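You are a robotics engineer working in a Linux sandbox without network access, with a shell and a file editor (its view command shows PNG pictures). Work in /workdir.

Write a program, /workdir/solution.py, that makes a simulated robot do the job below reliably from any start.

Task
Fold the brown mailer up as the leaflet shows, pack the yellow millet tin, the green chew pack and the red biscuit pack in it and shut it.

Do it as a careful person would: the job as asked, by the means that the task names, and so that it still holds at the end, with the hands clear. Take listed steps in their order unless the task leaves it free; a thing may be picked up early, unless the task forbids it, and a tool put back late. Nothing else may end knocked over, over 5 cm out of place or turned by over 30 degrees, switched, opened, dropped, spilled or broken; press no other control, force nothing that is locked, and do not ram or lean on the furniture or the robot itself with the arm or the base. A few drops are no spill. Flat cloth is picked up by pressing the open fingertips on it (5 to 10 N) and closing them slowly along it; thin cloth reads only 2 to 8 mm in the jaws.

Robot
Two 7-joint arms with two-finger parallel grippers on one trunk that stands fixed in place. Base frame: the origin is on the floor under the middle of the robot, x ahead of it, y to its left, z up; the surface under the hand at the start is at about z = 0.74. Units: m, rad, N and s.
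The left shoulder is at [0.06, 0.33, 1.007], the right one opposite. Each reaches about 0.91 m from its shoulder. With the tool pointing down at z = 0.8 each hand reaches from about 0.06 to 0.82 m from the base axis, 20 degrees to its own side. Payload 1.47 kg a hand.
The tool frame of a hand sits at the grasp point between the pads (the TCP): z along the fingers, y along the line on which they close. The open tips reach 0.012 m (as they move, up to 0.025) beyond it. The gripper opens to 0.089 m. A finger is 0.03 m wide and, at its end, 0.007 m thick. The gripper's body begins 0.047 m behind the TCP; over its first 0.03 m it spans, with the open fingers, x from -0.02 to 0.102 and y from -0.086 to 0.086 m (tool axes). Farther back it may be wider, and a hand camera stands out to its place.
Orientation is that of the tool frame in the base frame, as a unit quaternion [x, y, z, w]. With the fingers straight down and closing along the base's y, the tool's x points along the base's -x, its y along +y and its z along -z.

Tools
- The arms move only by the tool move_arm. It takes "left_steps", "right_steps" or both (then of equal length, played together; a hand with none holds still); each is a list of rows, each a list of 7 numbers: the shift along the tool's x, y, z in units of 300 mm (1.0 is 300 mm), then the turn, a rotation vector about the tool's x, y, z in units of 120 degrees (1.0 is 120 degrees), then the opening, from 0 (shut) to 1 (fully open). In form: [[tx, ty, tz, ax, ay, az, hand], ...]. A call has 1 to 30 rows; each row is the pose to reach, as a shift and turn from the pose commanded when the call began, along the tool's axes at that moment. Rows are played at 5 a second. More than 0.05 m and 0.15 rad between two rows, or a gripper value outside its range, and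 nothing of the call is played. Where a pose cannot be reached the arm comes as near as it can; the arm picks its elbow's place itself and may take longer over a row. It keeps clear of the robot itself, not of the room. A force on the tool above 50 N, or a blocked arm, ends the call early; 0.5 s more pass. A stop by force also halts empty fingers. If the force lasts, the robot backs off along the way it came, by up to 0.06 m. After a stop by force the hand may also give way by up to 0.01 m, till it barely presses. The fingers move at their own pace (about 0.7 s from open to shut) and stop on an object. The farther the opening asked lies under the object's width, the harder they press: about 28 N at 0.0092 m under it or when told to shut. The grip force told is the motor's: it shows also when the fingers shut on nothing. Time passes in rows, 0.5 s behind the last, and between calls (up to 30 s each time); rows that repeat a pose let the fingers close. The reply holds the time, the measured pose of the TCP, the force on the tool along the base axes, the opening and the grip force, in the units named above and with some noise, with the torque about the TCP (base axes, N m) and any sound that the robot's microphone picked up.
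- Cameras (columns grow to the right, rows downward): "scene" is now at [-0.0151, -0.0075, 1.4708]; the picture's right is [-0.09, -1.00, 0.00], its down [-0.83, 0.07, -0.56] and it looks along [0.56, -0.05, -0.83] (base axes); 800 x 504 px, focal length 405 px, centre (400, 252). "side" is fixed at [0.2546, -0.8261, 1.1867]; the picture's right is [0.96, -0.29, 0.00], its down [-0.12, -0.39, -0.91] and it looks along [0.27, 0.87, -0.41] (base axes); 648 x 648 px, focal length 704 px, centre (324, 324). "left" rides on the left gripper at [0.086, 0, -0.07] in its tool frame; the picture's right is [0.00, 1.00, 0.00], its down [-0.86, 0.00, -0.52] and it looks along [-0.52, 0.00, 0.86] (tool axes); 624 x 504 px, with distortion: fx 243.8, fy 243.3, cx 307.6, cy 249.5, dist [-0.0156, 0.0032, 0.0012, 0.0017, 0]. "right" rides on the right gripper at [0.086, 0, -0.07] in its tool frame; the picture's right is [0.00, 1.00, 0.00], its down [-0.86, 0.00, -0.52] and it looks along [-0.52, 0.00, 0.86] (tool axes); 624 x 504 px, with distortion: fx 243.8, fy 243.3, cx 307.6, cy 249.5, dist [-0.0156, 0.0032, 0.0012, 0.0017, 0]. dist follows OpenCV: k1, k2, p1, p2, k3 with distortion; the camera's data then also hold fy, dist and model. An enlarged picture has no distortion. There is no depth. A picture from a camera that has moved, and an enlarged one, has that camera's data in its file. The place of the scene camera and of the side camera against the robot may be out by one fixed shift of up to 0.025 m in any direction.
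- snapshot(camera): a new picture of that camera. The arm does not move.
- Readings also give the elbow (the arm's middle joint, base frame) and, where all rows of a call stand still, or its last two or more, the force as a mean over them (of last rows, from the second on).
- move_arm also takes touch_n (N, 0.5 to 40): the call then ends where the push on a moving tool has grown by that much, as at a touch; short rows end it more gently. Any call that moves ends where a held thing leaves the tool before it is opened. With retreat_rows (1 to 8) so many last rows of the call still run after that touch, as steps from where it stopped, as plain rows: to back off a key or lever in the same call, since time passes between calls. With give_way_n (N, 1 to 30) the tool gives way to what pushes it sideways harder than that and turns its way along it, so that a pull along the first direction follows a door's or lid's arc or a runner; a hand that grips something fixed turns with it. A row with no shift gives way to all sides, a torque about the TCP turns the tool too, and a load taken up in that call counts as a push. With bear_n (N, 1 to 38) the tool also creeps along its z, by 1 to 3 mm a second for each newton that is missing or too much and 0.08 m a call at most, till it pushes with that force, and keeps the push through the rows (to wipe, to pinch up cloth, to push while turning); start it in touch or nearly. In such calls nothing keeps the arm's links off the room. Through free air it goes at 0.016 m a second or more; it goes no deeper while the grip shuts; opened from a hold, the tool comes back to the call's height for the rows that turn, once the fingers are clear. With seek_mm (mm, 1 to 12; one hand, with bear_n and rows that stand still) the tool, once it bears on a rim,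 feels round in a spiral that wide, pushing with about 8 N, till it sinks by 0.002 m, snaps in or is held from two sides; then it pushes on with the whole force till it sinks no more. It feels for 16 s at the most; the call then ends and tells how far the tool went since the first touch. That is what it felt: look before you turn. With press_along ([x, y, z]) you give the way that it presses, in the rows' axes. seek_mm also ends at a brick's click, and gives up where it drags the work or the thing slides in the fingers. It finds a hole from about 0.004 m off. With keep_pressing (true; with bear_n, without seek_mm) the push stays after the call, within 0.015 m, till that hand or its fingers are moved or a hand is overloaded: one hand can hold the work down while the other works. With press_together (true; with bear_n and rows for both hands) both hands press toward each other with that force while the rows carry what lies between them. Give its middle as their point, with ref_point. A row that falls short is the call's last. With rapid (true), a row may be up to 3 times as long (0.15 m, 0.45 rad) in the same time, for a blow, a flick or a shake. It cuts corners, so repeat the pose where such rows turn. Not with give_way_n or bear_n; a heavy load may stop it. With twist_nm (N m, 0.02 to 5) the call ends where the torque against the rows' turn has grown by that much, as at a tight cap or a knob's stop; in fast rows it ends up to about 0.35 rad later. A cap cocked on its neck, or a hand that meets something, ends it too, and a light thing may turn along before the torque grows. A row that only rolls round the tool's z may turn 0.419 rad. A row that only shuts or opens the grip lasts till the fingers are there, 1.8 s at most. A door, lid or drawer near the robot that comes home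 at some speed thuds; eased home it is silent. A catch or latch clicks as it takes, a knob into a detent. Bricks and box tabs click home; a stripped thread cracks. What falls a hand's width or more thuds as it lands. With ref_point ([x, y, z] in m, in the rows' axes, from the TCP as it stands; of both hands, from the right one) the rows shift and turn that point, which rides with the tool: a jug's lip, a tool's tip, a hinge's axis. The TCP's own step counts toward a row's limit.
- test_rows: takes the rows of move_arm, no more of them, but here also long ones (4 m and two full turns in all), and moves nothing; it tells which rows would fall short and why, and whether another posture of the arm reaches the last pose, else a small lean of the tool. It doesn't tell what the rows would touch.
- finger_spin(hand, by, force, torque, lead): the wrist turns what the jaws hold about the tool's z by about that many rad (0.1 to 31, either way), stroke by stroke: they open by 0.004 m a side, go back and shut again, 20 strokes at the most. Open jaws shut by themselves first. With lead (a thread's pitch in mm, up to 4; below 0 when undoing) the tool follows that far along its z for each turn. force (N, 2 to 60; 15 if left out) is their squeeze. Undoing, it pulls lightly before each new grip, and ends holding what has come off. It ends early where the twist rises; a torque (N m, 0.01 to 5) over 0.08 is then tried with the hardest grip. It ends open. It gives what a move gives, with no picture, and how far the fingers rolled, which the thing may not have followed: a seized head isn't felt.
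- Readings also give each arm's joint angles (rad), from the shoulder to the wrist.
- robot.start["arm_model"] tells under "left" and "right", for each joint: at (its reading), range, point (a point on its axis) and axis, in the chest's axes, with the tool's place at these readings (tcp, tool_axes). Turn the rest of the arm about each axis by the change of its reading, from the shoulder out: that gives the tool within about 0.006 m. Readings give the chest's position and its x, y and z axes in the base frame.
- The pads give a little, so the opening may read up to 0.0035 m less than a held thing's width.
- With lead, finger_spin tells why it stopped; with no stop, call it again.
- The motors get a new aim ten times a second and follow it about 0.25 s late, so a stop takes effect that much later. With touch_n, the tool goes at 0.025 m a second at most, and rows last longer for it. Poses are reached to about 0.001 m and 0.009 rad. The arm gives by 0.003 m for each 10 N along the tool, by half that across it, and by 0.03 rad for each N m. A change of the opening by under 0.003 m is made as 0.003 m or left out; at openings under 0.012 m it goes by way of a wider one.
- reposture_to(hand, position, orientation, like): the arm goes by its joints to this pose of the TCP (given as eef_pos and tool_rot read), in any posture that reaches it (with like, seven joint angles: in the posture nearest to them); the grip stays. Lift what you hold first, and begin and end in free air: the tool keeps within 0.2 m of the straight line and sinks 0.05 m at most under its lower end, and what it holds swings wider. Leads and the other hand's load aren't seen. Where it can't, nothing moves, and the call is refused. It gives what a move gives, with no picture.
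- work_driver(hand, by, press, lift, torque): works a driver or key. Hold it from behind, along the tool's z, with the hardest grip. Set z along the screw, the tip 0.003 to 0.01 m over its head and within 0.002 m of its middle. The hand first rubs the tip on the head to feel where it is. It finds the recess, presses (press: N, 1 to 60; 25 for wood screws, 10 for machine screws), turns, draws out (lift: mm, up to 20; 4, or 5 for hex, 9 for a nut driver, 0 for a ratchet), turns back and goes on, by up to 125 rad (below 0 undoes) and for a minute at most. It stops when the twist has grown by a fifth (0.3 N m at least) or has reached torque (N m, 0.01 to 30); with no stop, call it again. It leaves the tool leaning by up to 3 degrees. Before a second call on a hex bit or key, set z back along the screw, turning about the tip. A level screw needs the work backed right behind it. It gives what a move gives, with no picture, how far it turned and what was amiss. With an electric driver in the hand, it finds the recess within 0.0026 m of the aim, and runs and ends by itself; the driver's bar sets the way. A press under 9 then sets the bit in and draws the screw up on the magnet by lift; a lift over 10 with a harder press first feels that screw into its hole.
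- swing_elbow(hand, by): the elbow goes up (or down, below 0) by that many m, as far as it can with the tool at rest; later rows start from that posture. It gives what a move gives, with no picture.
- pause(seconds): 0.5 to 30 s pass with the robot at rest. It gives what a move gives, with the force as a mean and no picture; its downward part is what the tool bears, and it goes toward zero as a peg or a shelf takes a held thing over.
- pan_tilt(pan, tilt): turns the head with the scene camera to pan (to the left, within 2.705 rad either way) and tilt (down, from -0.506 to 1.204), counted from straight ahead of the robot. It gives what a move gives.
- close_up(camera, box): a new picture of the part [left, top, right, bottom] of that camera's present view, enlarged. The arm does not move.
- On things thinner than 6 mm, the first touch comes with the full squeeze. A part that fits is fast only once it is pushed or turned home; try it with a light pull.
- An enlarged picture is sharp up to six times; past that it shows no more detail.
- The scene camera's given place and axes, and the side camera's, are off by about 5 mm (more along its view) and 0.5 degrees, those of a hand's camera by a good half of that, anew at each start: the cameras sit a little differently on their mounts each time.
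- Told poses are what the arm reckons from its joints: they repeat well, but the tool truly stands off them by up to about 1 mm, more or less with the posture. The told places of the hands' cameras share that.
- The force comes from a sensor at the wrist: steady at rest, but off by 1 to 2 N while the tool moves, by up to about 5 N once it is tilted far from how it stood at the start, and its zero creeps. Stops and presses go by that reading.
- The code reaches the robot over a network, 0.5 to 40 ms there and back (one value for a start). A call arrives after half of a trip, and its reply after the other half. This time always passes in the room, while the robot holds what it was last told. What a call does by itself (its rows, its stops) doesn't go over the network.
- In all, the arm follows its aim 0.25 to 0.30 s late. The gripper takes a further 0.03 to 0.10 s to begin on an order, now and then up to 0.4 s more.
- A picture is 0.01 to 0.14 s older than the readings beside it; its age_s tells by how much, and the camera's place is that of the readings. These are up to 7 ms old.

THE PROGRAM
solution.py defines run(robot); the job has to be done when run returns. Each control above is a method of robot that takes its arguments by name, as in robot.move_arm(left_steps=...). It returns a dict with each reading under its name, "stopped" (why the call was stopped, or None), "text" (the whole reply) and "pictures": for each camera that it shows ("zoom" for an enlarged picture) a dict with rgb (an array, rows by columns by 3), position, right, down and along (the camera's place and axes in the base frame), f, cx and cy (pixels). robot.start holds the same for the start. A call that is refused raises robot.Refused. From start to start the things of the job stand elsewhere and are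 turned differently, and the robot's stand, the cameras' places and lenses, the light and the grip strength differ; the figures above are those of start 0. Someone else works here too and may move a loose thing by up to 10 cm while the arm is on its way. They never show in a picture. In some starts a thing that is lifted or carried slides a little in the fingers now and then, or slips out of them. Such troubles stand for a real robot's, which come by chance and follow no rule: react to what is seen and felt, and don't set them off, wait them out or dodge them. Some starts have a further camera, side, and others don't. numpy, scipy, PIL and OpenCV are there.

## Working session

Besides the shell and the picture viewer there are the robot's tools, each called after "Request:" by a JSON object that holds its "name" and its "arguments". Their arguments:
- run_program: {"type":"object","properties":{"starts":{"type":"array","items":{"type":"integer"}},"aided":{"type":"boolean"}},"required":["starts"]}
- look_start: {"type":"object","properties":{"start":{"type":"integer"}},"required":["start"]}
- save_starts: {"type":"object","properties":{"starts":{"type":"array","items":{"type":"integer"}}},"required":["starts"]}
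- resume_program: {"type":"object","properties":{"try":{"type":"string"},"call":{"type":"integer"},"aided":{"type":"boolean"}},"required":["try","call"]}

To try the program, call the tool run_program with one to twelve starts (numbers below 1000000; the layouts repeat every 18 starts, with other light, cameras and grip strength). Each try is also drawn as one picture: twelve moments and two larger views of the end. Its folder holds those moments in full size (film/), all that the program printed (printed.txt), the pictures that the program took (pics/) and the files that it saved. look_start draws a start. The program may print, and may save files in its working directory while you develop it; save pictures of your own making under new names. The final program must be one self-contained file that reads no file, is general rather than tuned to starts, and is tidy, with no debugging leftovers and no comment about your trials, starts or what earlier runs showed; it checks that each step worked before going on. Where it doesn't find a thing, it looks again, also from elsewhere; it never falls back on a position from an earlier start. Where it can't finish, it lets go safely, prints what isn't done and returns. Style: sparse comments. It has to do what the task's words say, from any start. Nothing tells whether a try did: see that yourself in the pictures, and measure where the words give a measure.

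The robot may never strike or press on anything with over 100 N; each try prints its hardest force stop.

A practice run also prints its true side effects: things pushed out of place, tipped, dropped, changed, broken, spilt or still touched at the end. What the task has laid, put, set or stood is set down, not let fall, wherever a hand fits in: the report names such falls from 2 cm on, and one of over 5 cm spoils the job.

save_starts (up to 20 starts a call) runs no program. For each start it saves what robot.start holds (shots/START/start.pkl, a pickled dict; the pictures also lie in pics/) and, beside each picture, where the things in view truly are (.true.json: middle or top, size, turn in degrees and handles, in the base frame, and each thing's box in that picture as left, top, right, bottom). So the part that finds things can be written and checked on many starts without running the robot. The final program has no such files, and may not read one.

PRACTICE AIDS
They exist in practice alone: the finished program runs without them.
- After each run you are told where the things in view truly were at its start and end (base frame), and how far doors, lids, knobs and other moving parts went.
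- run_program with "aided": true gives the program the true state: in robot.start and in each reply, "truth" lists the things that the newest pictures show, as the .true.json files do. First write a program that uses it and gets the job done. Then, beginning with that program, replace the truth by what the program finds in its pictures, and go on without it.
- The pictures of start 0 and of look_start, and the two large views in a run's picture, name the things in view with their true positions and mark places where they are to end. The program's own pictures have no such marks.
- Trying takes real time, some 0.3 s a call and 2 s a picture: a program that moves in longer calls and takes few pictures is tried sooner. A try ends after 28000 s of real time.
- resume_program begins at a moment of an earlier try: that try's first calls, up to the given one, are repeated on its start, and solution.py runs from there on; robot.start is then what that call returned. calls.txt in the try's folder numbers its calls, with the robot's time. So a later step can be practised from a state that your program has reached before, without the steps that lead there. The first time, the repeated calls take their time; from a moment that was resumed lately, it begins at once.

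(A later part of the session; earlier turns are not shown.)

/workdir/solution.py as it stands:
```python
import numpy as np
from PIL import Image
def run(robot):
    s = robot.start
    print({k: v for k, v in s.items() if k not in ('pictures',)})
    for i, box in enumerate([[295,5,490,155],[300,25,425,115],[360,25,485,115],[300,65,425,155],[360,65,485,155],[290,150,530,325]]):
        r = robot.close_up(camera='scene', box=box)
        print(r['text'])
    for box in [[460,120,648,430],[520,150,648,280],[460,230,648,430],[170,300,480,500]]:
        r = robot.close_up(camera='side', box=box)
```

View /workdir/pics/sheet0.png

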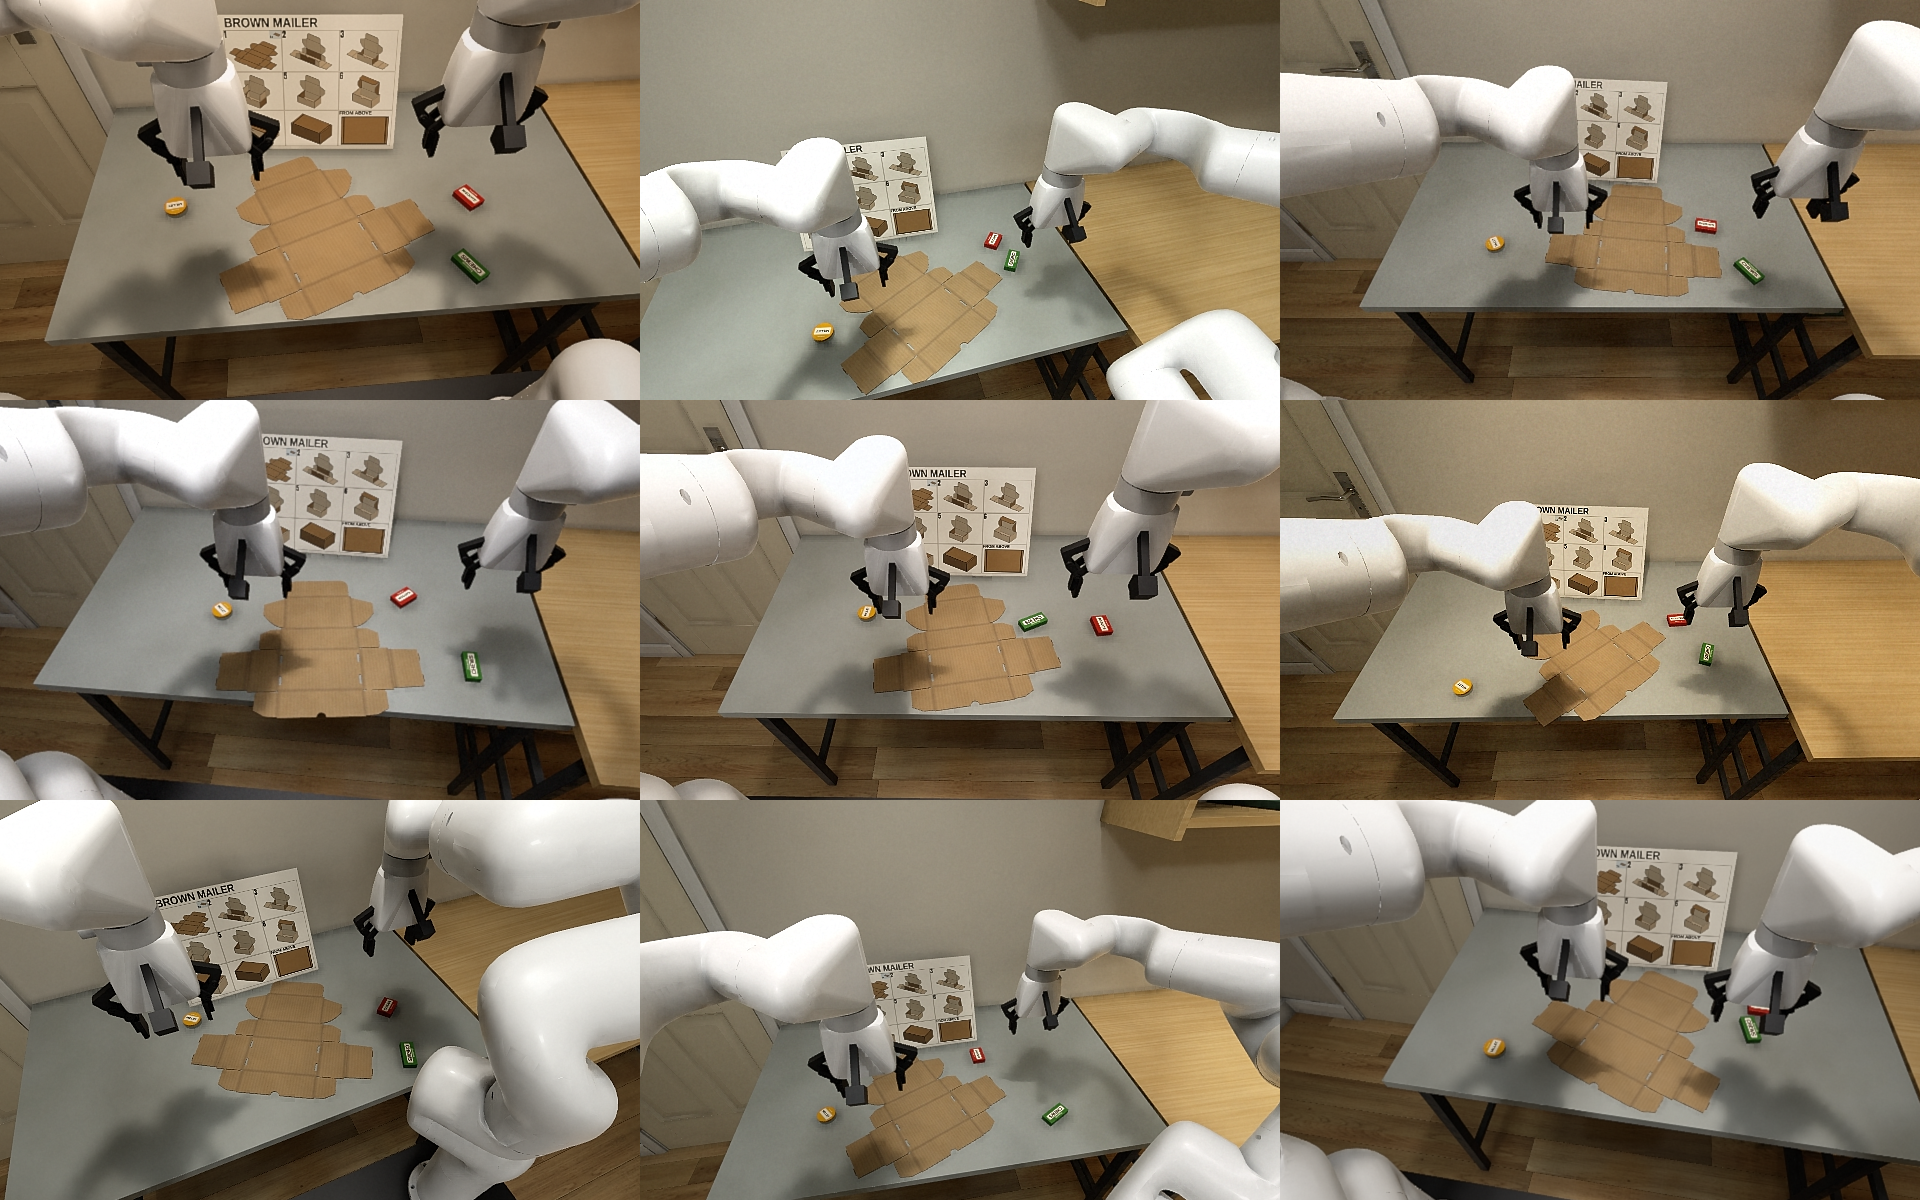

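View /workdir/pics/sheet1.png

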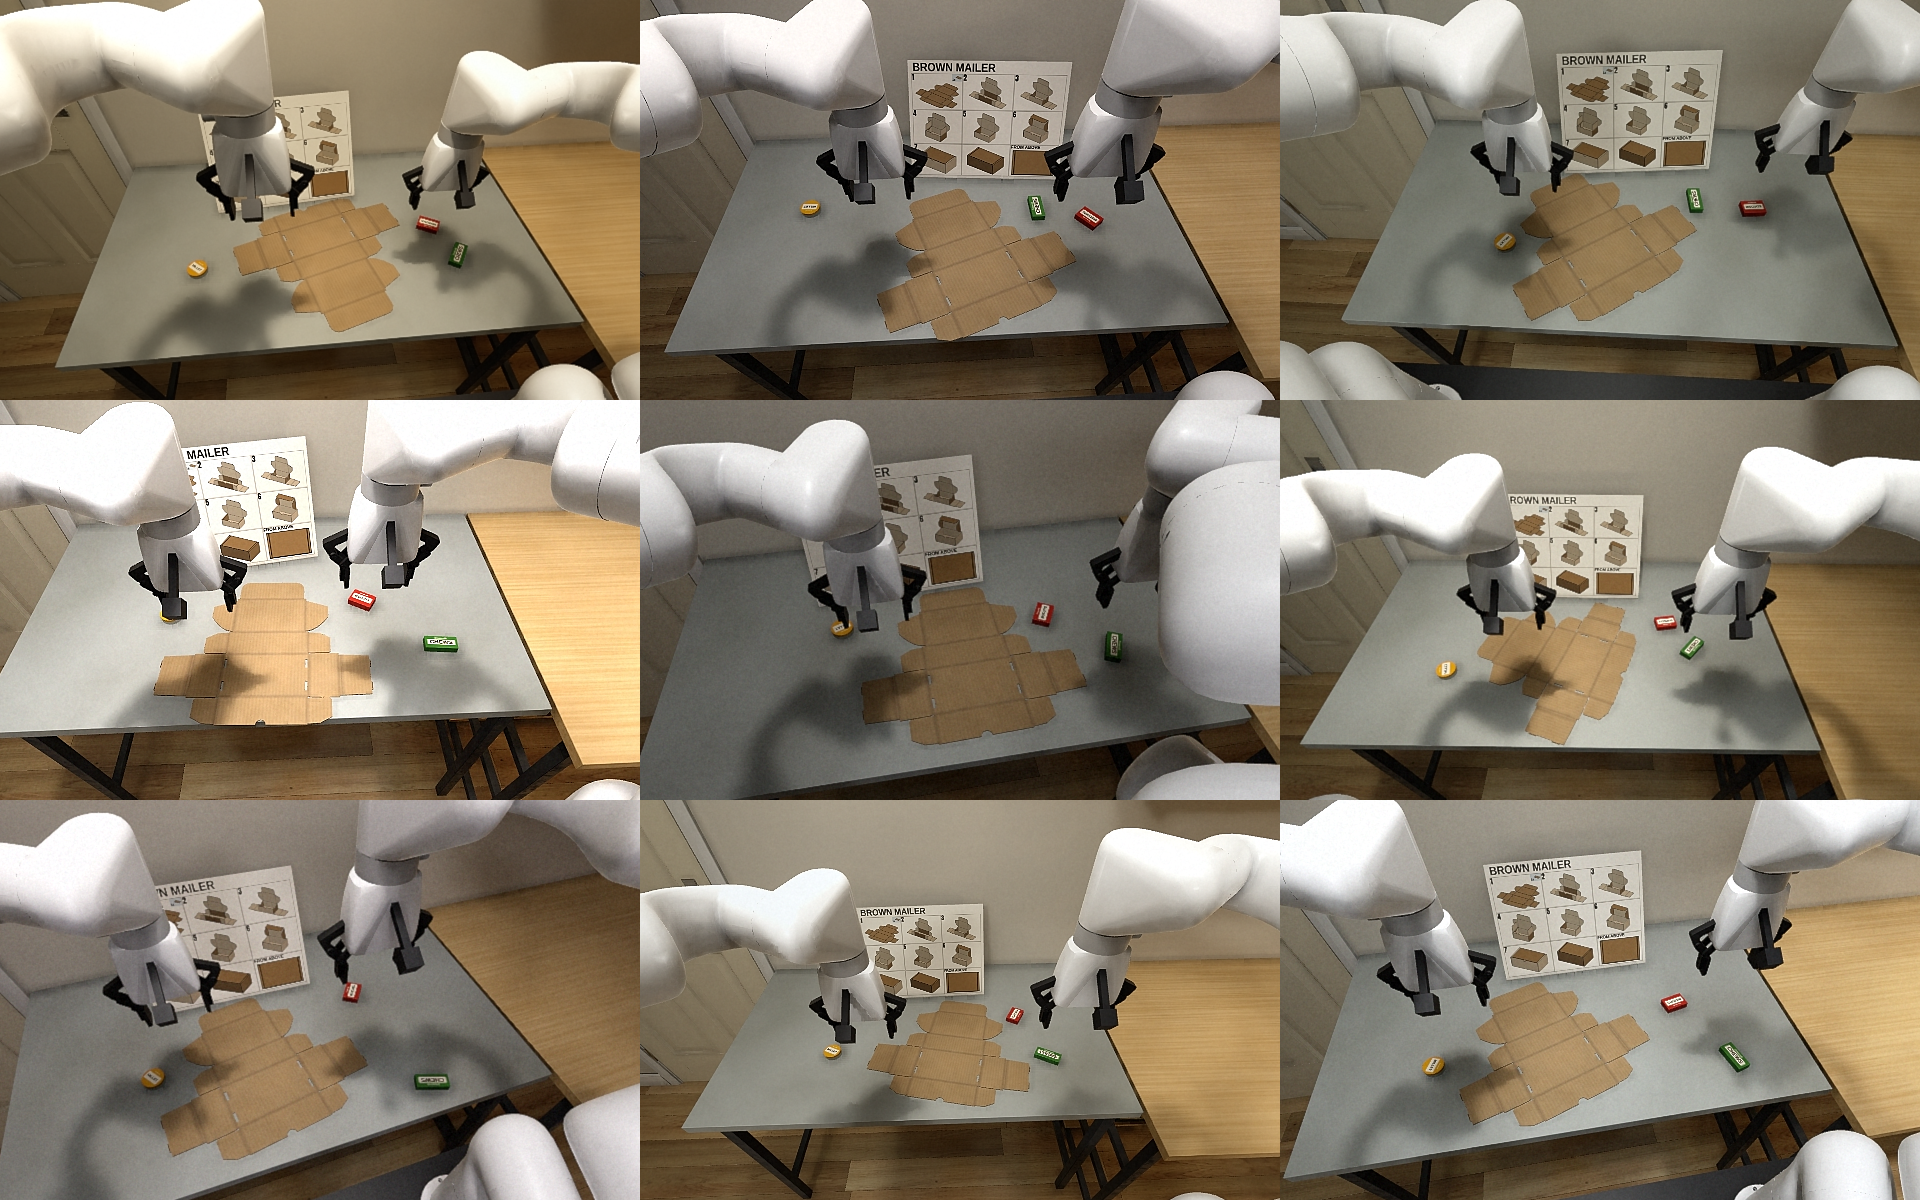

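```bash
cd /workdir; cat > geo.py <<'EOF'
import json,glob
import numpy as np
from collections import defaultdict
acc=defaultdict(lambda: defaultdict(list))
for s in range(18):
    th={}
    for f in glob.glob(f'shots/{s}/pics/*.true.json'):
        for t in json.load(open(f))['things']:
            th[t['name']]=t
    m=th['brown mailer'];c=np.array(m['centre']);a=np.radians(m['yaw'])
    R=np.array([[np.cos(a),-np.sin(a),0],[np.sin(a),np.cos(a),0],[0,0,1]])
    for n,t in th.items():
        if 'pivot' in t:
            acc[n]['pivot'].append(R.T@(np.array(t['pivot'])-c))
            acc[n]['centre'].append(R.T@(np.array(t['centre'])-c))
            acc[n]['axis'].append(R.T@np.array(t['axis']))
            acc[n]['so'].append(t['shut_open'])
            if 'handles' in t: acc[n]['handle'].append(R.T@(np.array(t['handles'][0])-c))
        elif 'mailer' not in n and s==0: print(n)
np.set_printoptions(precision=1,suppress=True)
for n,d in sorted(acc.items()):
    print(n,len(d['pivot']),{k:(np.mean(v,0)*(1000 if k not in('axis','so') else 1)).round(1).tolist() for k,v in d.items()})
EOF
python3 geo.py; python3 -c "
import pickle
s=pickle.load(open('shots/0/start.pkl','rb'));print(s['text'][:1500])"
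```

```text
yellow millet tin
green chew pack
red biscuit pack
brown mailer back wall 14 {'pivot': [-0.0, 56.5, 0.0], 'centre': [-0.1, 89.8, 0.1], 'axis': [1.0, 0.0, 0.0], 'so': [90.0, 0.0]}
brown mailer front wall 14 {'pivot': [-0.0, -56.1, 0.0], 'centre': [0.1, -89.1, 0.0], 'axis': [-1.0, -0.0, 0.0], 'so': [90.0, 0.0]}
brown mailer left back ear 16 {'pivot': [-95.1, 90.4, 0.0], 'centre': [-120.2, 88.3, 0.0], 'axis': [-0.0, 1.0, 0.0], 'so': [90.0, 0.0], 'handle': [-139.5, 84.3, 0.0]}
brown mailer left front ear 18 {'pivot': [-94.8, -90.2, 0.0], 'centre': [-120.1, -88.0, 0.0], 'axis': [-0.0, 1.0, 0.0], 'so': [90.0, 0.0], 'handle': [-139.4, -84.3, 0.0]}
brown mailer left inner wall 17 {'pivot': [-171.0, 0.1, 0.0], 'centre': [-203.6, 0.0, 0.0], 'axis': [-0.0, 1.0, 0.0], 'so': [90.0, 0.0], 'handle': [-228.4, -0.0, 0.0]}
brown mailer left lid wing 12 {'pivot': [-87.4, 175.8, 0.0], 'centre': [-111.7, 177.6, 0.0], 'axis': [-0.0, 1.0, 0.0], 'so': [90.0, 0.0], 'handle': [-136.1, 188.8, 0.0]}
brown mailer left outer wall 18 {'pivot': [-98.3, 0.0, 0.0], 'centre': [-131.5, 0.1, 0.0], 'axis': [-0.0, 1.0, 0.0], 'so': [90.0, 0.0]}
brown mailer left wall top 17 {'pivot': [-164.4, 0.0, 0.0], 'centre': [-167.8, 0.1, 0.0], 'axis': [-0.0, 1.0, 0.0], 'so': [90.0, 0.0]}
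brown mailer lid 7 {'pivot': [-0.3, 122.8, 0.1], 'centre': [-0.3, 177.4, 0.1], 'axis': [1.0, 0.0, 0.0], 'so': [90.0, 0.0]}
brown mailer right back ear 5 {'pivot': [94.4, 90.6, 0.2], 'centre': [119.9, 88.8, 0.2], 'axis': [0.0, -1.0, 0.0], 'so': [90.0, 0.0], 'handle': [139.4, 85.0, 0.2]}
brown mailer right front ear 15 {'pivot': [94.9, -90.0, 0.0], 'centre': [120.0, -88.1, 0.0], 'axis': [-0.0, -1.0, 0.0], 'so': [90.0, 0.0], 'handle': [139.6, -84.1, 0.0]}
brown mailer right inner wall 14 {'pivot': [171.1, 0.1, 0.0], 'centre': [203.7, 0.1, 0.0], 'axis': [-0.0, -1.0, 0.0], 'so': [90.0, 0.0], 'handle': [228.5, -0.0, 0.0]}
brown mailer right lid wing 3 {'pivot': [86.2, 176.6, 0.3], 'centre': [110.8, 178.5, 0.3], 'axis': [0.0, -1.0, 0.0], 'so': [90.0, 0.0], 'handle': [135.3, 189.3, 0.3]}
brown mailer right outer wall 12 {'pivot': [98.4, 0.2, 0.0], 'centre': [131.5, 0.2, 0.0], 'axis': [-0.0, -1.0, 0.0], 'so': [90.0, 0.0]}
brown mailer right wall top 14 {'pivot': [164.5, 0.2, 0.0], 'centre': [167.8, 0.2, 0.0], 'axis': [0.0, -1.0, 0.0], 'so': [90.0, 0.0]}
brown mailer tuck flap 2 {'pivot': [-1.5, 232.0, 0.0], 'centre': [-1.6, 262.0, 0.0], 'axis': [1.0, 0.0, 0.0], 'so': [90.0, 0.0], 'handle': [-2.2, 283.2, 0.0]}
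time: 0.0
left_eef_pos: [0.38, 0.0946, 1.0689]
left_tool_rot: [0.0, 1.0, 0.0, 0.0]
left_ft_force: [0.0, 0.0, 0.0]
left_ft_torque: [0.0, 0.0, 0.0]
left_width: 0.0889
left_finger_force: 0.1
left_joint angles: [0.75, -0.279, -0.099, 2.035, -0.028, 1.386, -2.482]
left_elbow: [0.0409, 0.3541, 1.3028]
right_eef_pos: [0.3928, -0.2446, 1.0804]
right_tool_rot: [0.0, 1.0, 0.0, 0.0]
right_ft_force: [0.0, 0.0, 0.0]
right_ft_torque: [0.0, 0.0, 0.0]
right_width: 0.0889
right_finger_force: 0.1
right_joint angles: [1.323, -0.703, -0.737, 2.126, -0.449, 1.576, -2.426]
right_elbow: [0.055, -0.4939, 1.2562]
chest position: [0.0001, 0.0, 1.007]
chest axes: [[1.0, 0.0004, 0.0], [-0.0004, 1.0, 0.0], [0.0, 0.0, 1.0]]
head pan, tilt: [-0.086, 0.976]
```

```bash
cd /workdir; mkdir -p dev; cat > dev/lib0.py <<'EOF'
import numpy as np, cv2, json, pickle
from scipy.spatial.transform import Rotation as Rot
np.set_printoptions(precision=4, suppress=True, linewidth=200)
HANDS=('left','right')
DOWN=np.array([[-1.,0,0],[0,1,0],[0,0,-1]])
def rx(d): return Rot.from_euler('x',d,degrees=True).as_matrix()
def ry(d): return Rot.from_euler('y',d,degrees=True).as_matrix()
def rz(d): return Rot.from_euler('z',d,degrees=True).as_matrix()
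class Rig:
    def __init__(s,robot):
        s.r=robot; s.last=robot.start; s.cmd={}; s.g={}
        for h in HANDS:
            s.sync(h); s.g[h]=min(1,s.last[h+'_width']/0.0889)
    def meas(s,h): return np.array(s.last[h+'_eef_pos']),Rot.from_quat(s.last[h+'_tool_rot']).as_matrix()
    def sync(s,h): s.cmd[h]=s.meas(h)
    def force(s,h): return np.array(s.last[h+'_ft_force'])
    def play(s,paths,**kw):
        n=max(len(p) for p in paths.values())
        for i in range(0,n,30):
            args={}
            for h,p in paths.items():
                p=list(p)+[p[-1]]*(n-len(p)); p0,R0=s.cmd[h]; rows=[]
                for q,R,g in p[i:i+30]:
                    rows.append([float(v) for v in [*(R0.T@(q-p0)/0.3),*(Rot.from_matrix(R0.T@R).as_rotvec()/np.radians(120)),g]])
                args[h+'_steps']=rows; s.cmd[h]=(q,R); s.g[h]=g
            s.last=s.r.move_arm(**args,**kw)
            if s.last['stopped']:
                for h in paths: s.sync(h)
                print('STOP',s.last['stopped']); break
        return s.last
    def line(s,a,b,step=0.04,ang=0.13,n=1):
        (p0,R0,g0),(p1,R1,g1)=a,b
        rv=Rot.from_matrix(R0.T@R1).as_rotvec()
        n=max(n,int(np.ceil(max(np.linalg.norm(p1-p0)/step,np.linalg.norm(rv)/ang))))
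        return [(p0+(p1-p0)*t,R0@Rot.from_rotvec(rv*t).as_matrix(),g1) for t in np.arange(1,n+1)/n]
    def go(s,step=0.04,opts={},**t):
        return s.play({h:s.line((*s.cmd[h],s.g[h]),(np.array(v[0],float),v[1],v[2]),step) for h,v in t.items()},**opts)
EOF
cat > dev/e1.py <<'EOF'
import time
def run(robot):
    g=Rig(robot)
    t=time.time()
    r=g.go(left=([0.35,0.4,1.1],DOWN,1),right=([0.35,-0.45,1.1],DOWN,1))
    print(time.time()-t, r['text'], r['pictures'].keys(), r.keys())
    robot.close_up(camera='scene', box=[290,150,530,325])
    robot.close_up(camera='scene', box=[300,90,400,155])
    robot.close_up(camera='scene', box=[350,90,450,155])
    # gripper shapes
    c=robot.start['pictures']['side']
    P=np.array([0.36,-0.45,1.0])
    d=P-np.array(c['position']); yaw=np.degrees(np.arctan2(d[1],d[0]))
    for R in (rz(yaw-90)@DOWN, rz(yaw)@DOWN):
        for o in (1,0.5,0):
            r=g.go(right=(P,R,o)); r=g.go(right=(P,R,o))
            print(r['right_width'])
            v=P+[0,0,0.06]-np.array(c['position'])
            u=c['cx']+c['f']*(v@c['right'])/(v@c['along']); w=c['cy']+c['f']*(v@c['down'])/(v@c['along'])
            robot.close_up(camera='side', box=[int(u-200),max(0,int(w-200)),int(u+200),max(0,int(w-200))+400])
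    print(time.time()-t)
EOF
cat dev/lib0.py dev/e1.py > solution.py
```

```text
(no output)
```

Request:
{"name": "run_program", "arguments": {"starts": [0]}}

```text
start 0: the program ran to its end; ended at 15 s after 22 calls; force stops 0; side effects: none; picture: runs/003_start0/film.png
truly, at the start (base frame, m): brown mailer middle [0.453, -0.07, 0.741], turned -69.0 degrees; yellow millet tin middle [0.6, 0.274, 0.748], turned 97.0 degrees; brown mailer inside top [0.457, -0.068, 0.743], turned -69.0 degrees; green chew pack middle [0.386, -0.354, 0.748], turned 30.0 degrees; red biscuit pack middle [0.571, -0.404, 0.748], turned -151.0 degrees; brown mailer left wall top middle [0.393, 0.087, 0.741], turned to 0.0 degrees (shut 90.0, open 0.0); brown mailer left inner wall middle [0.38, 0.12, 0.741], turned to 0.0 degrees (shut 90.0, open 0.0); brown mailer left outer wall middle [0.406, 0.053, 0.741], turned to -0.0 degrees (shut 90.0, open 0.0); brown mailer right front ear middle [0.414, -0.213, 0.741], turned to -0.0 degrees (shut 90.0, open 0.0); brown mailer left front ear middle [0.328, 0.011, 0.741], turned to -0.0 degrees (shut 90.0, open 0.0); brown mailer left back ear middle [0.493, 0.074, 0.741], turned to 0.0 degrees (shut 90.0, open 0.0); brown mailer right outer wall middle [0.501, -0.192, 0.741], turned to -0.0 degrees (shut 90.0, open 0.0); brown mailer right wall top middle [0.514, -0.226, 0.741], turned to 0.0 degrees (shut 90.0, open 0.0); brown mailer right inner wall middle [0.527, -0.26, 0.741], turned to 0.0 degrees (shut 90.0, open 0.0); brown mailer front wall middle [0.37, -0.102, 0.741], turned to 0.0 degrees (shut 90.0, open 0.0); brown mailer left lid wing middle [0.579, 0.098, 0.741], turned to 0.0 degrees (shut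 90.0, open 0.0)
truly, at the end (base frame, m): brown mailer middle [0.453, -0.07, 0.741], turned -69.0 degrees; yellow millet tin middle [0.6, 0.274, 0.748], turned 97.0 degrees; brown mailer inside top [0.457, -0.068, 0.743], turned -69.0 degrees; green chew pack middle [0.386, -0.354, 0.748], turned 30.0 degrees; red biscuit pack middle [0.571, -0.404, 0.748], turned -151.0 degrees; brown mailer right front ear middle [0.414, -0.213, 0.741], turned to -0.0 degrees (shut 90.0, open 0.0); brown mailer right inner wall middle [0.527, -0.26, 0.741], turned to 0.0 degrees (shut 90.0, open 0.0); brown mailer right wall top middle [0.514, -0.226, 0.741], turned to 0.0 degrees (shut 90.0, open 0.0); brown mailer right outer wall middle [0.501, -0.192, 0.741], turned to -0.0 degrees (shut 90.0, open 0.0); brown mailer front wall middle [0.37, -0.102, 0.741], turned to 0.0 degrees (shut 90.0, open 0.0)
truly, parts that move: brown mailer left wall top turns from 90 (shut) to 0 (open) degrees: 0 at the start, 0 to 0 on the way, 0 at the end; brown mailer left inner wall turns from 90 (shut) to 0 (open) degrees: 0 at the start, 0 to 0 on the way, 0 at the end; brown mailer left outer wall turns from 90 (shut) to 0 (open) degrees: -0 at the start, -0 to -0 on the way, -0 at the end; brown mailer right front ear turns from 90 (shut) to 0 (open) degrees: -0 at the start, -0 to -0 on the way, -0 at the end; brown mailer left front ear turns from 90 (shut) to 0 (open) degrees: -0 at the start, -0 to -0 on the way, -0 at the end; brown mailer left back ear turns from 90 (shut) to 0 (open) degrees: 0 at the start, 0 to 0 on the way, 0 at the end; brown mailer right outer wall turns from 90 (shut) to 0 (open) degrees: -0 at the start, -0 to -0 on the way, -0 at the end; brown mailer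 right wall top turns from 90 (shut) to 0 (open) degrees: 0 at the start, 0 to 0 on the way, 0 at the end
1.0090861320495605 time: 2.2
left_eef_pos: [0.3498, 0.4005, 1.1002]
left_tool_rot: [0.0, 1.0, -0.002, 0.001]
left_ft_force: [0.4, -0.1, 0.0]
left_ft_torque: [0.01, 0.06, -0.01]
left_width: 0.0889
left_finger_force: 0.1
left_joint angles: [0.7, -0.791, -0.578, 2.173, -0.398, 1.662, -2.909]
left_elbow: [-0.057, 0.466, 1.2439]
right_eef_pos: [0.3497, -0.4505, 1.0993]
right_tool_rot: [0.0, 1.0, 0.001, 0.0]
right_ft_force: [0.3, -0.1, -0.4]
right_ft_torque: [0.01, 0.03, -0.01]
right_width: 0.0889
right_finger_force: 0.0
right_joint angles: [1.045, -1.04, -0.75, 2.098, -0.661, 1.866, -2.761]
right_elbow: [-0.026, -0.55, 1.1881]
left joints allow a turn about the tool's z of: [1.222, -6.283]
right joints allow a turn about the tool's z of: [6.283, -1.047]
chest position: [0.0001, -0.0001, 1.007]
chest axes: [[1.0, 0.0, 0.0], [0.0, 1.0, 0.0001], [0.0, -0.0001, 1.0]]
head pan, tilt: [-0.086, 0.976] dict_keys([]) dict_keys(['stopped', 'text', 'time', 'left_eef_pos', 'left_tool_rot', 'left_ft_force', 'left_ft_torque', 'left_width', 'left_finger_force', 'left_joint angles', 'left_elbow', 'right_eef_pos', 'right_tool_rot', 'right_ft_force', 'right_ft_torque', 'right_width', 'right_finger_force', 'right_joint angles', 'right_elbow', "left joints allow a turn about the tool's z of", "right joints allow a turn about the tool's z of", 'chest position', 'chest axes', 'head pan, tilt', 'pictures'])
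0.0889
0.0445
0.0
0.0889
0.0448
0.0
10.385898113250732
```

```bash
cd /workdir; ls runs/003_start0/pics; cat > dev/mont.py <<'EOF'
import sys,glob
from PIL import Image, ImageDraw
out,cols,w=sys.argv[1],int(sys.argv[2]),int(sys.argv[3])
fs=sys.argv[4:]
ims=[Image.open(f).convert('RGB') for f in fs]
ims=[i.resize((w,int(i.height*w/i.width)),Image.LANCZOS) for i in ims]
h=max(i.height for i in ims); rows=(len(ims)+cols-1)//cols
M=Image.new('RGB',(cols*w,rows*h))
for k,(i,f) in enumerate(zip(ims,fs)):
    ImageDraw.Draw(i).text((3,3),f.split('/')[-1],fill=(255,255,0)); M.paste(i,((k%cols)*w,(k//cols)*h))
M.save(out)
EOF
python3 dev/mont.py pics/m.png 3 560 $(ls runs/003_start0/pics/*zoom.png | tail -6); python3 dev/mont.py pics/m2.png 2 640 $(ls runs/003_start0/pics/*zoom.png | head -3|tail -2)
```

```text
000_left.json
000_left.png
000_right.json
000_right.png
000_scene.json
000_scene.png
000_side.json
000_side.png
002_zoom.json
002_zoom.png
003_zoom.json
003_zoom.png
004_zoom.json
004_zoom.png
007_zoom.json
007_zoom.png
011_zoom.json
011_zoom.png
014_zoom.json
014_zoom.png
018_zoom.json
018_zoom.png
021_zoom.json
021_zoom.png
024_zoom.json
024_zoom.png
```

View /workdir/pics/m.png

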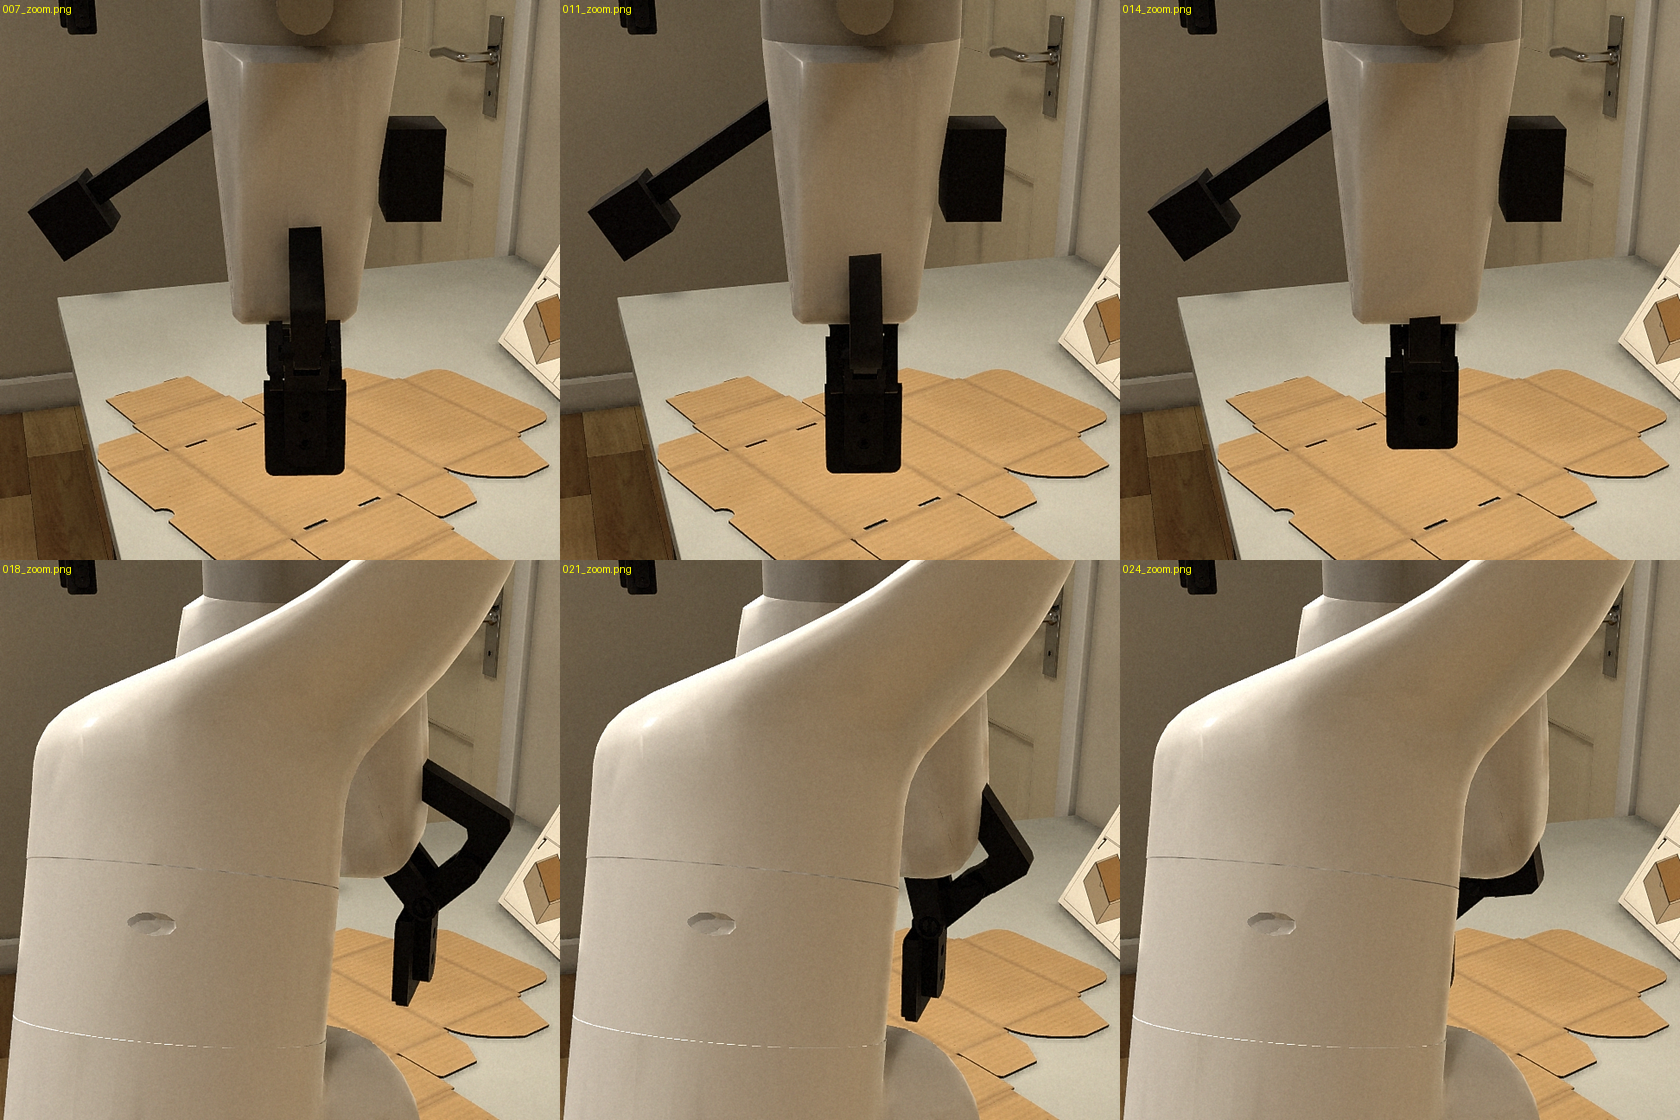

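View /workdir/pics/m2.png

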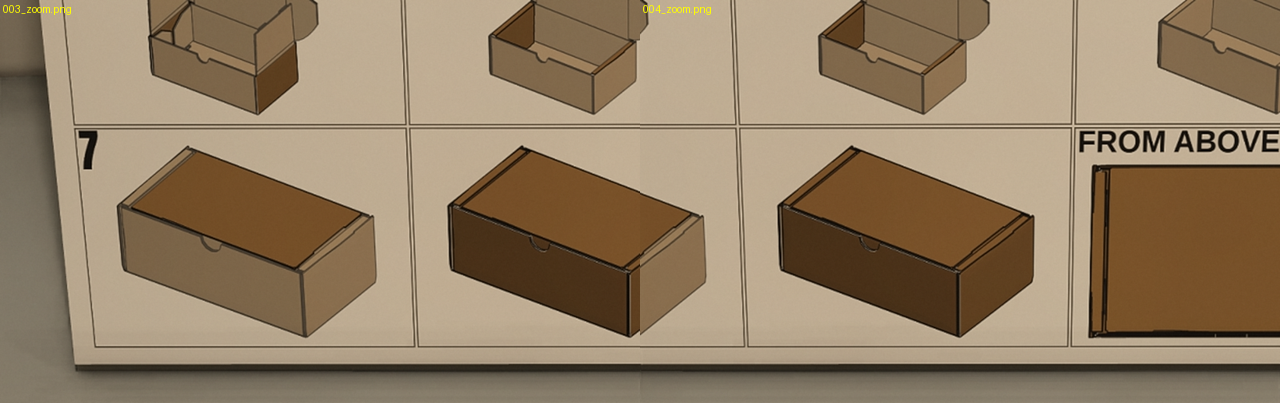

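```bash
cd /workdir; cat > dev/rect.py <<'EOF'
import json,cv2,numpy as np
from PIL import Image
c=json.load(open('runs/003_start0/pics/002_zoom.json')); im=np.array(Image.open('runs/003_start0/pics/002_zoom.png').convert('RGB'))
a=np.radians(-69.0); S=2.5
xs=np.arange(-260,260,1/S); ys=np.arange(310,-140,-1/S)
X,Y=np.meshgrid(xs/1000,ys/1000)
P=np.stack([0.453+np.cos(a)*X-np.sin(a)*Y,-0.070+np.sin(a)*X+np.cos(a)*Y,0*X+0.743],-1)-c['position']
z=P@c['along']; u=c['cx']+c['f']*(P@c['right'])/z; v=c['cy']+c['f']*(P@c['down'])/z
o=cv2.remap(im,u.astype('f4'),v.astype('f4'),cv2.INTER_CUBIC)
o=np.clip(o*1.4,0,255).astype('u1')
for x in range(-250,260,50):
    for y in range(-100,310,50):
        p=(int((x+260)*S),int((310-y)*S)); cv2.drawMarker(o,p,(0,0,255),cv2.MARKER_CROSS,8)
        if x==0 or y==0: cv2.putText(o,f'{x},{y}',(p[0]+3,p[1]-3),0,0.4,(0,0,255))
Image.fromarray(o).save('pics/rect.png')
EOF
python3 dev/rect.py
```

```text
(no output)
```

View /workdir/pics/rect.png

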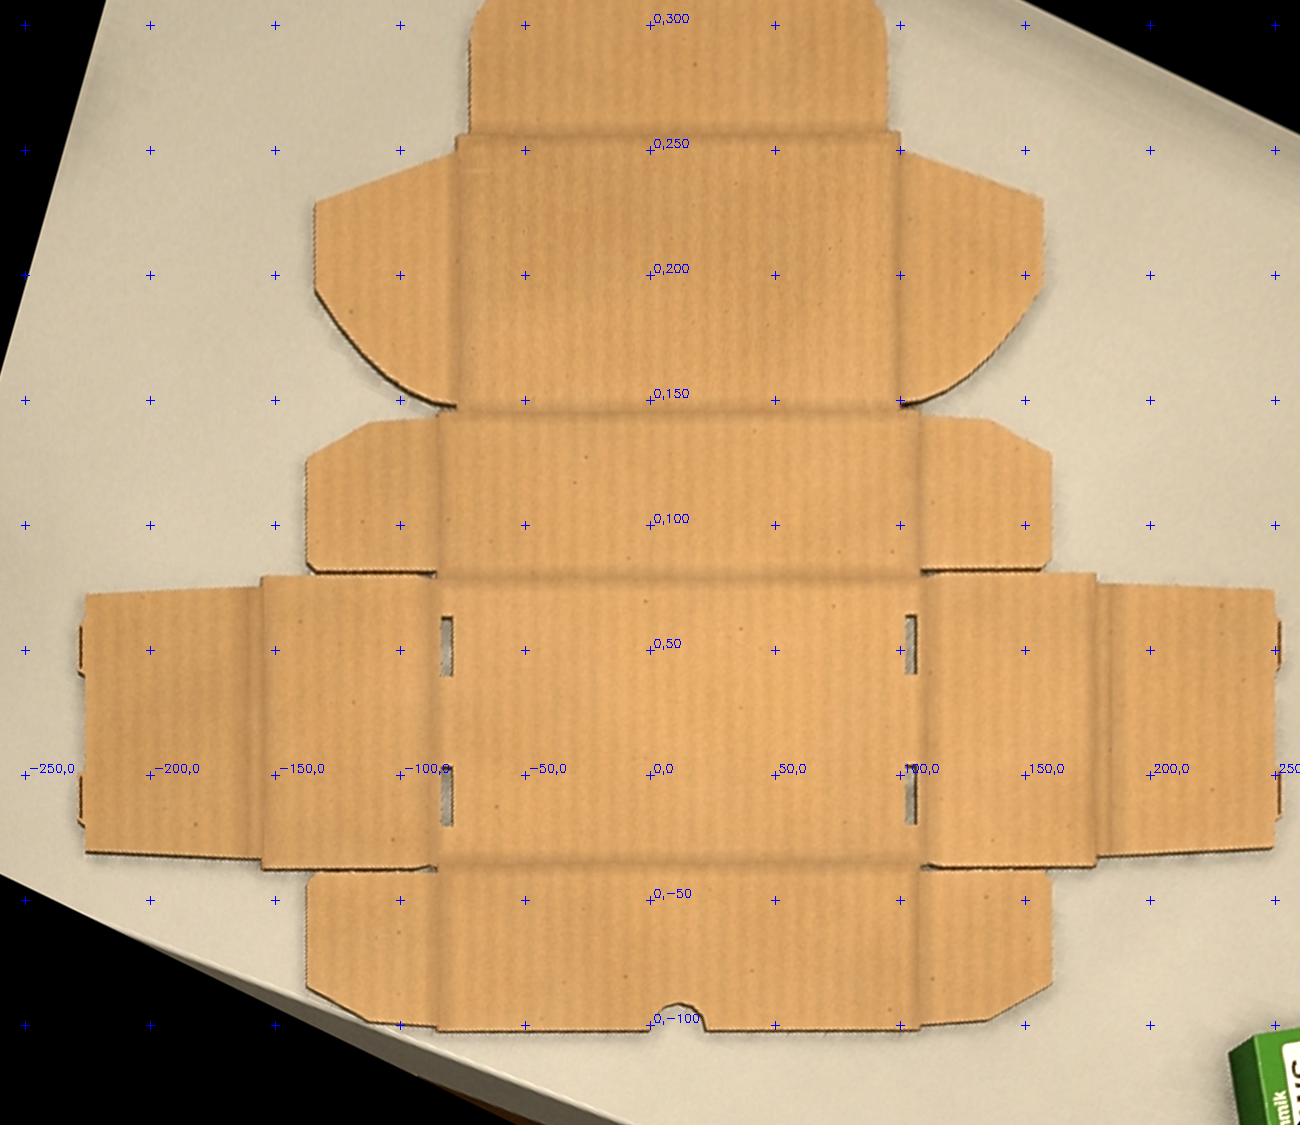

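```bash
cd /workdir; cat >> dev/lib0.py <<'EOF'
PIV={'back wall':(0,56.3),'front wall':(0,-56.3),'left outer wall':(-98.3,0),'right outer wall':(98.3,0)}
def reach(o):
    w=o*0.0889/2
    return 0.059098+np.sqrt(0.055**2-(w-0.009)**2)+0.061-0.15
def ori(cam=-90,az=0,lean=0):
    ax=np.array([-np.sin(np.radians(az)),np.cos(np.radians(az)),0])
    return Rot.from_rotvec(ax*np.radians(lean)).as_matrix()@rz(cam-180)@DOWN
class Ex(Rig):
    def __init__(s,robot):
        super().__init__(robot); s.th={}; s.note(robot.start); s.frame(); s.n=0
    def note(s,r):
        s.seen=[t['name'] for t in r.get('truth',[])]
        for t in r.get('truth',[]): s.th[t['name']]=t
    def frame(s):
        m=s.th['brown mailer']; s.c=np.array([*m['centre'][:2],0.74]); s.yaw=m['yaw']; s.M=rz(s.yaw)
    def P(s,tip,R,o=0,low=False,pt=(0,0,0)):
        tip=np.array(tip,float)/1000
        if low:
            hy=o*0.0889/2+0.007
            tip=tip+[0,0,abs(R[2,0])*0.015+abs(R[2,1])*hy]
        return (s.c+s.M@(tip-R@(np.array(pt)/1000+[0,0,reach(o)])),s.M@R,o)
    def tip(s,h):
        p,R=s.meas(h); return s.M.T@(p+R[:,2]*reach(s.last[h+'_width']/0.0889)-s.c)*1000
    def say(s,tag='',hands=HANDS):
        s.note(s.last)
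        a={n[13:].replace('left ','L').replace('right ','R').replace(' wall','').replace(' ',''):round(t['now']) for n,t in s.th.items() if 'now' in t and n in s.seen and abs(t['now'])>1.5}
        m=s.th['brown mailer']
        print(tag,*[f"{h[0]}:{s.tip(h).round(1)} F{(s.M.T@s.force(h)).round(1)}" for h in hands],a,(s.M.T@(np.array(m['centre'])-s.c)*1000).round(0),m['yaw'],m.get('tilt'), s.last.get('sound',''))
    def shot(s,cam='side',at=(0,40,50),half=0.26,name=None):
        c=s.r.start['pictures'].get(cam) or s.cams[cam]
        v=s.c+s.M@np.array(at)/1000-np.array(c['position']); z=v@c['along']
        u=c['cx']+c['f']*(v@c['right'])/z; w=c['cy']+c['f']*(v@c['down'])/z; d=c['f']*half/z
        H,W=c['rgb'].shape[:2]; e=d*H/W
        r=s.r.close_up(camera=cam,box=[int(max(0,u-d)),int(max(0,w-e)),int(min(W,u+d)),int(min(H,w+e))])
        s.last={**s.last,**r}; s.note(r); return r
EOF
cat > dev/e2.py <<'EOF'
def run(robot):
    g=Ex(robot)
    RL=ori(-90,180,30); RR=ori(-90,0,0)
    g.go(left=g.P((-70,0,100),RL,0),right=g.P((60,-132,100),RR,0))
    g.go(left=g.P((-70,0,15),RL,0,low=True),right=g.P((60,-145,15),RR,0))
    g.say('pre')
    g.go(right=g.P((60,-145,-5),RR,0),opts=dict(touch_n=3)); g.say('table')
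    g.go(right=g.P((60,-145,8),RR,0)); g.go(right=g.P((60,-145,0.5),RR,0));g.say('hover')
    g.go(left=g.P((-70,0,-2),RL,0,low=True),step=0.005); g.say('hold')
    g.shot(); g.say('shot')
    g.go(right=g.P((60,-130,0.5),RR,0),opts=dict(touch_n=3)); g.say('edge')
    y0=g.tip('right')[1]
    for a in (5,10,20,30,45):
        g.go(right=g.P((60,y0+0.5+66*(1-np.cos(np.radians(a))),0.5+60*np.sin(np.radians(a))),RR,0),step=0.005); g.say(f'lift{a}')
    g.shot(); g.say('shot')
EOF
cat dev/lib0.py dev/e2.py > solution.py
```

```text
(no output)
```

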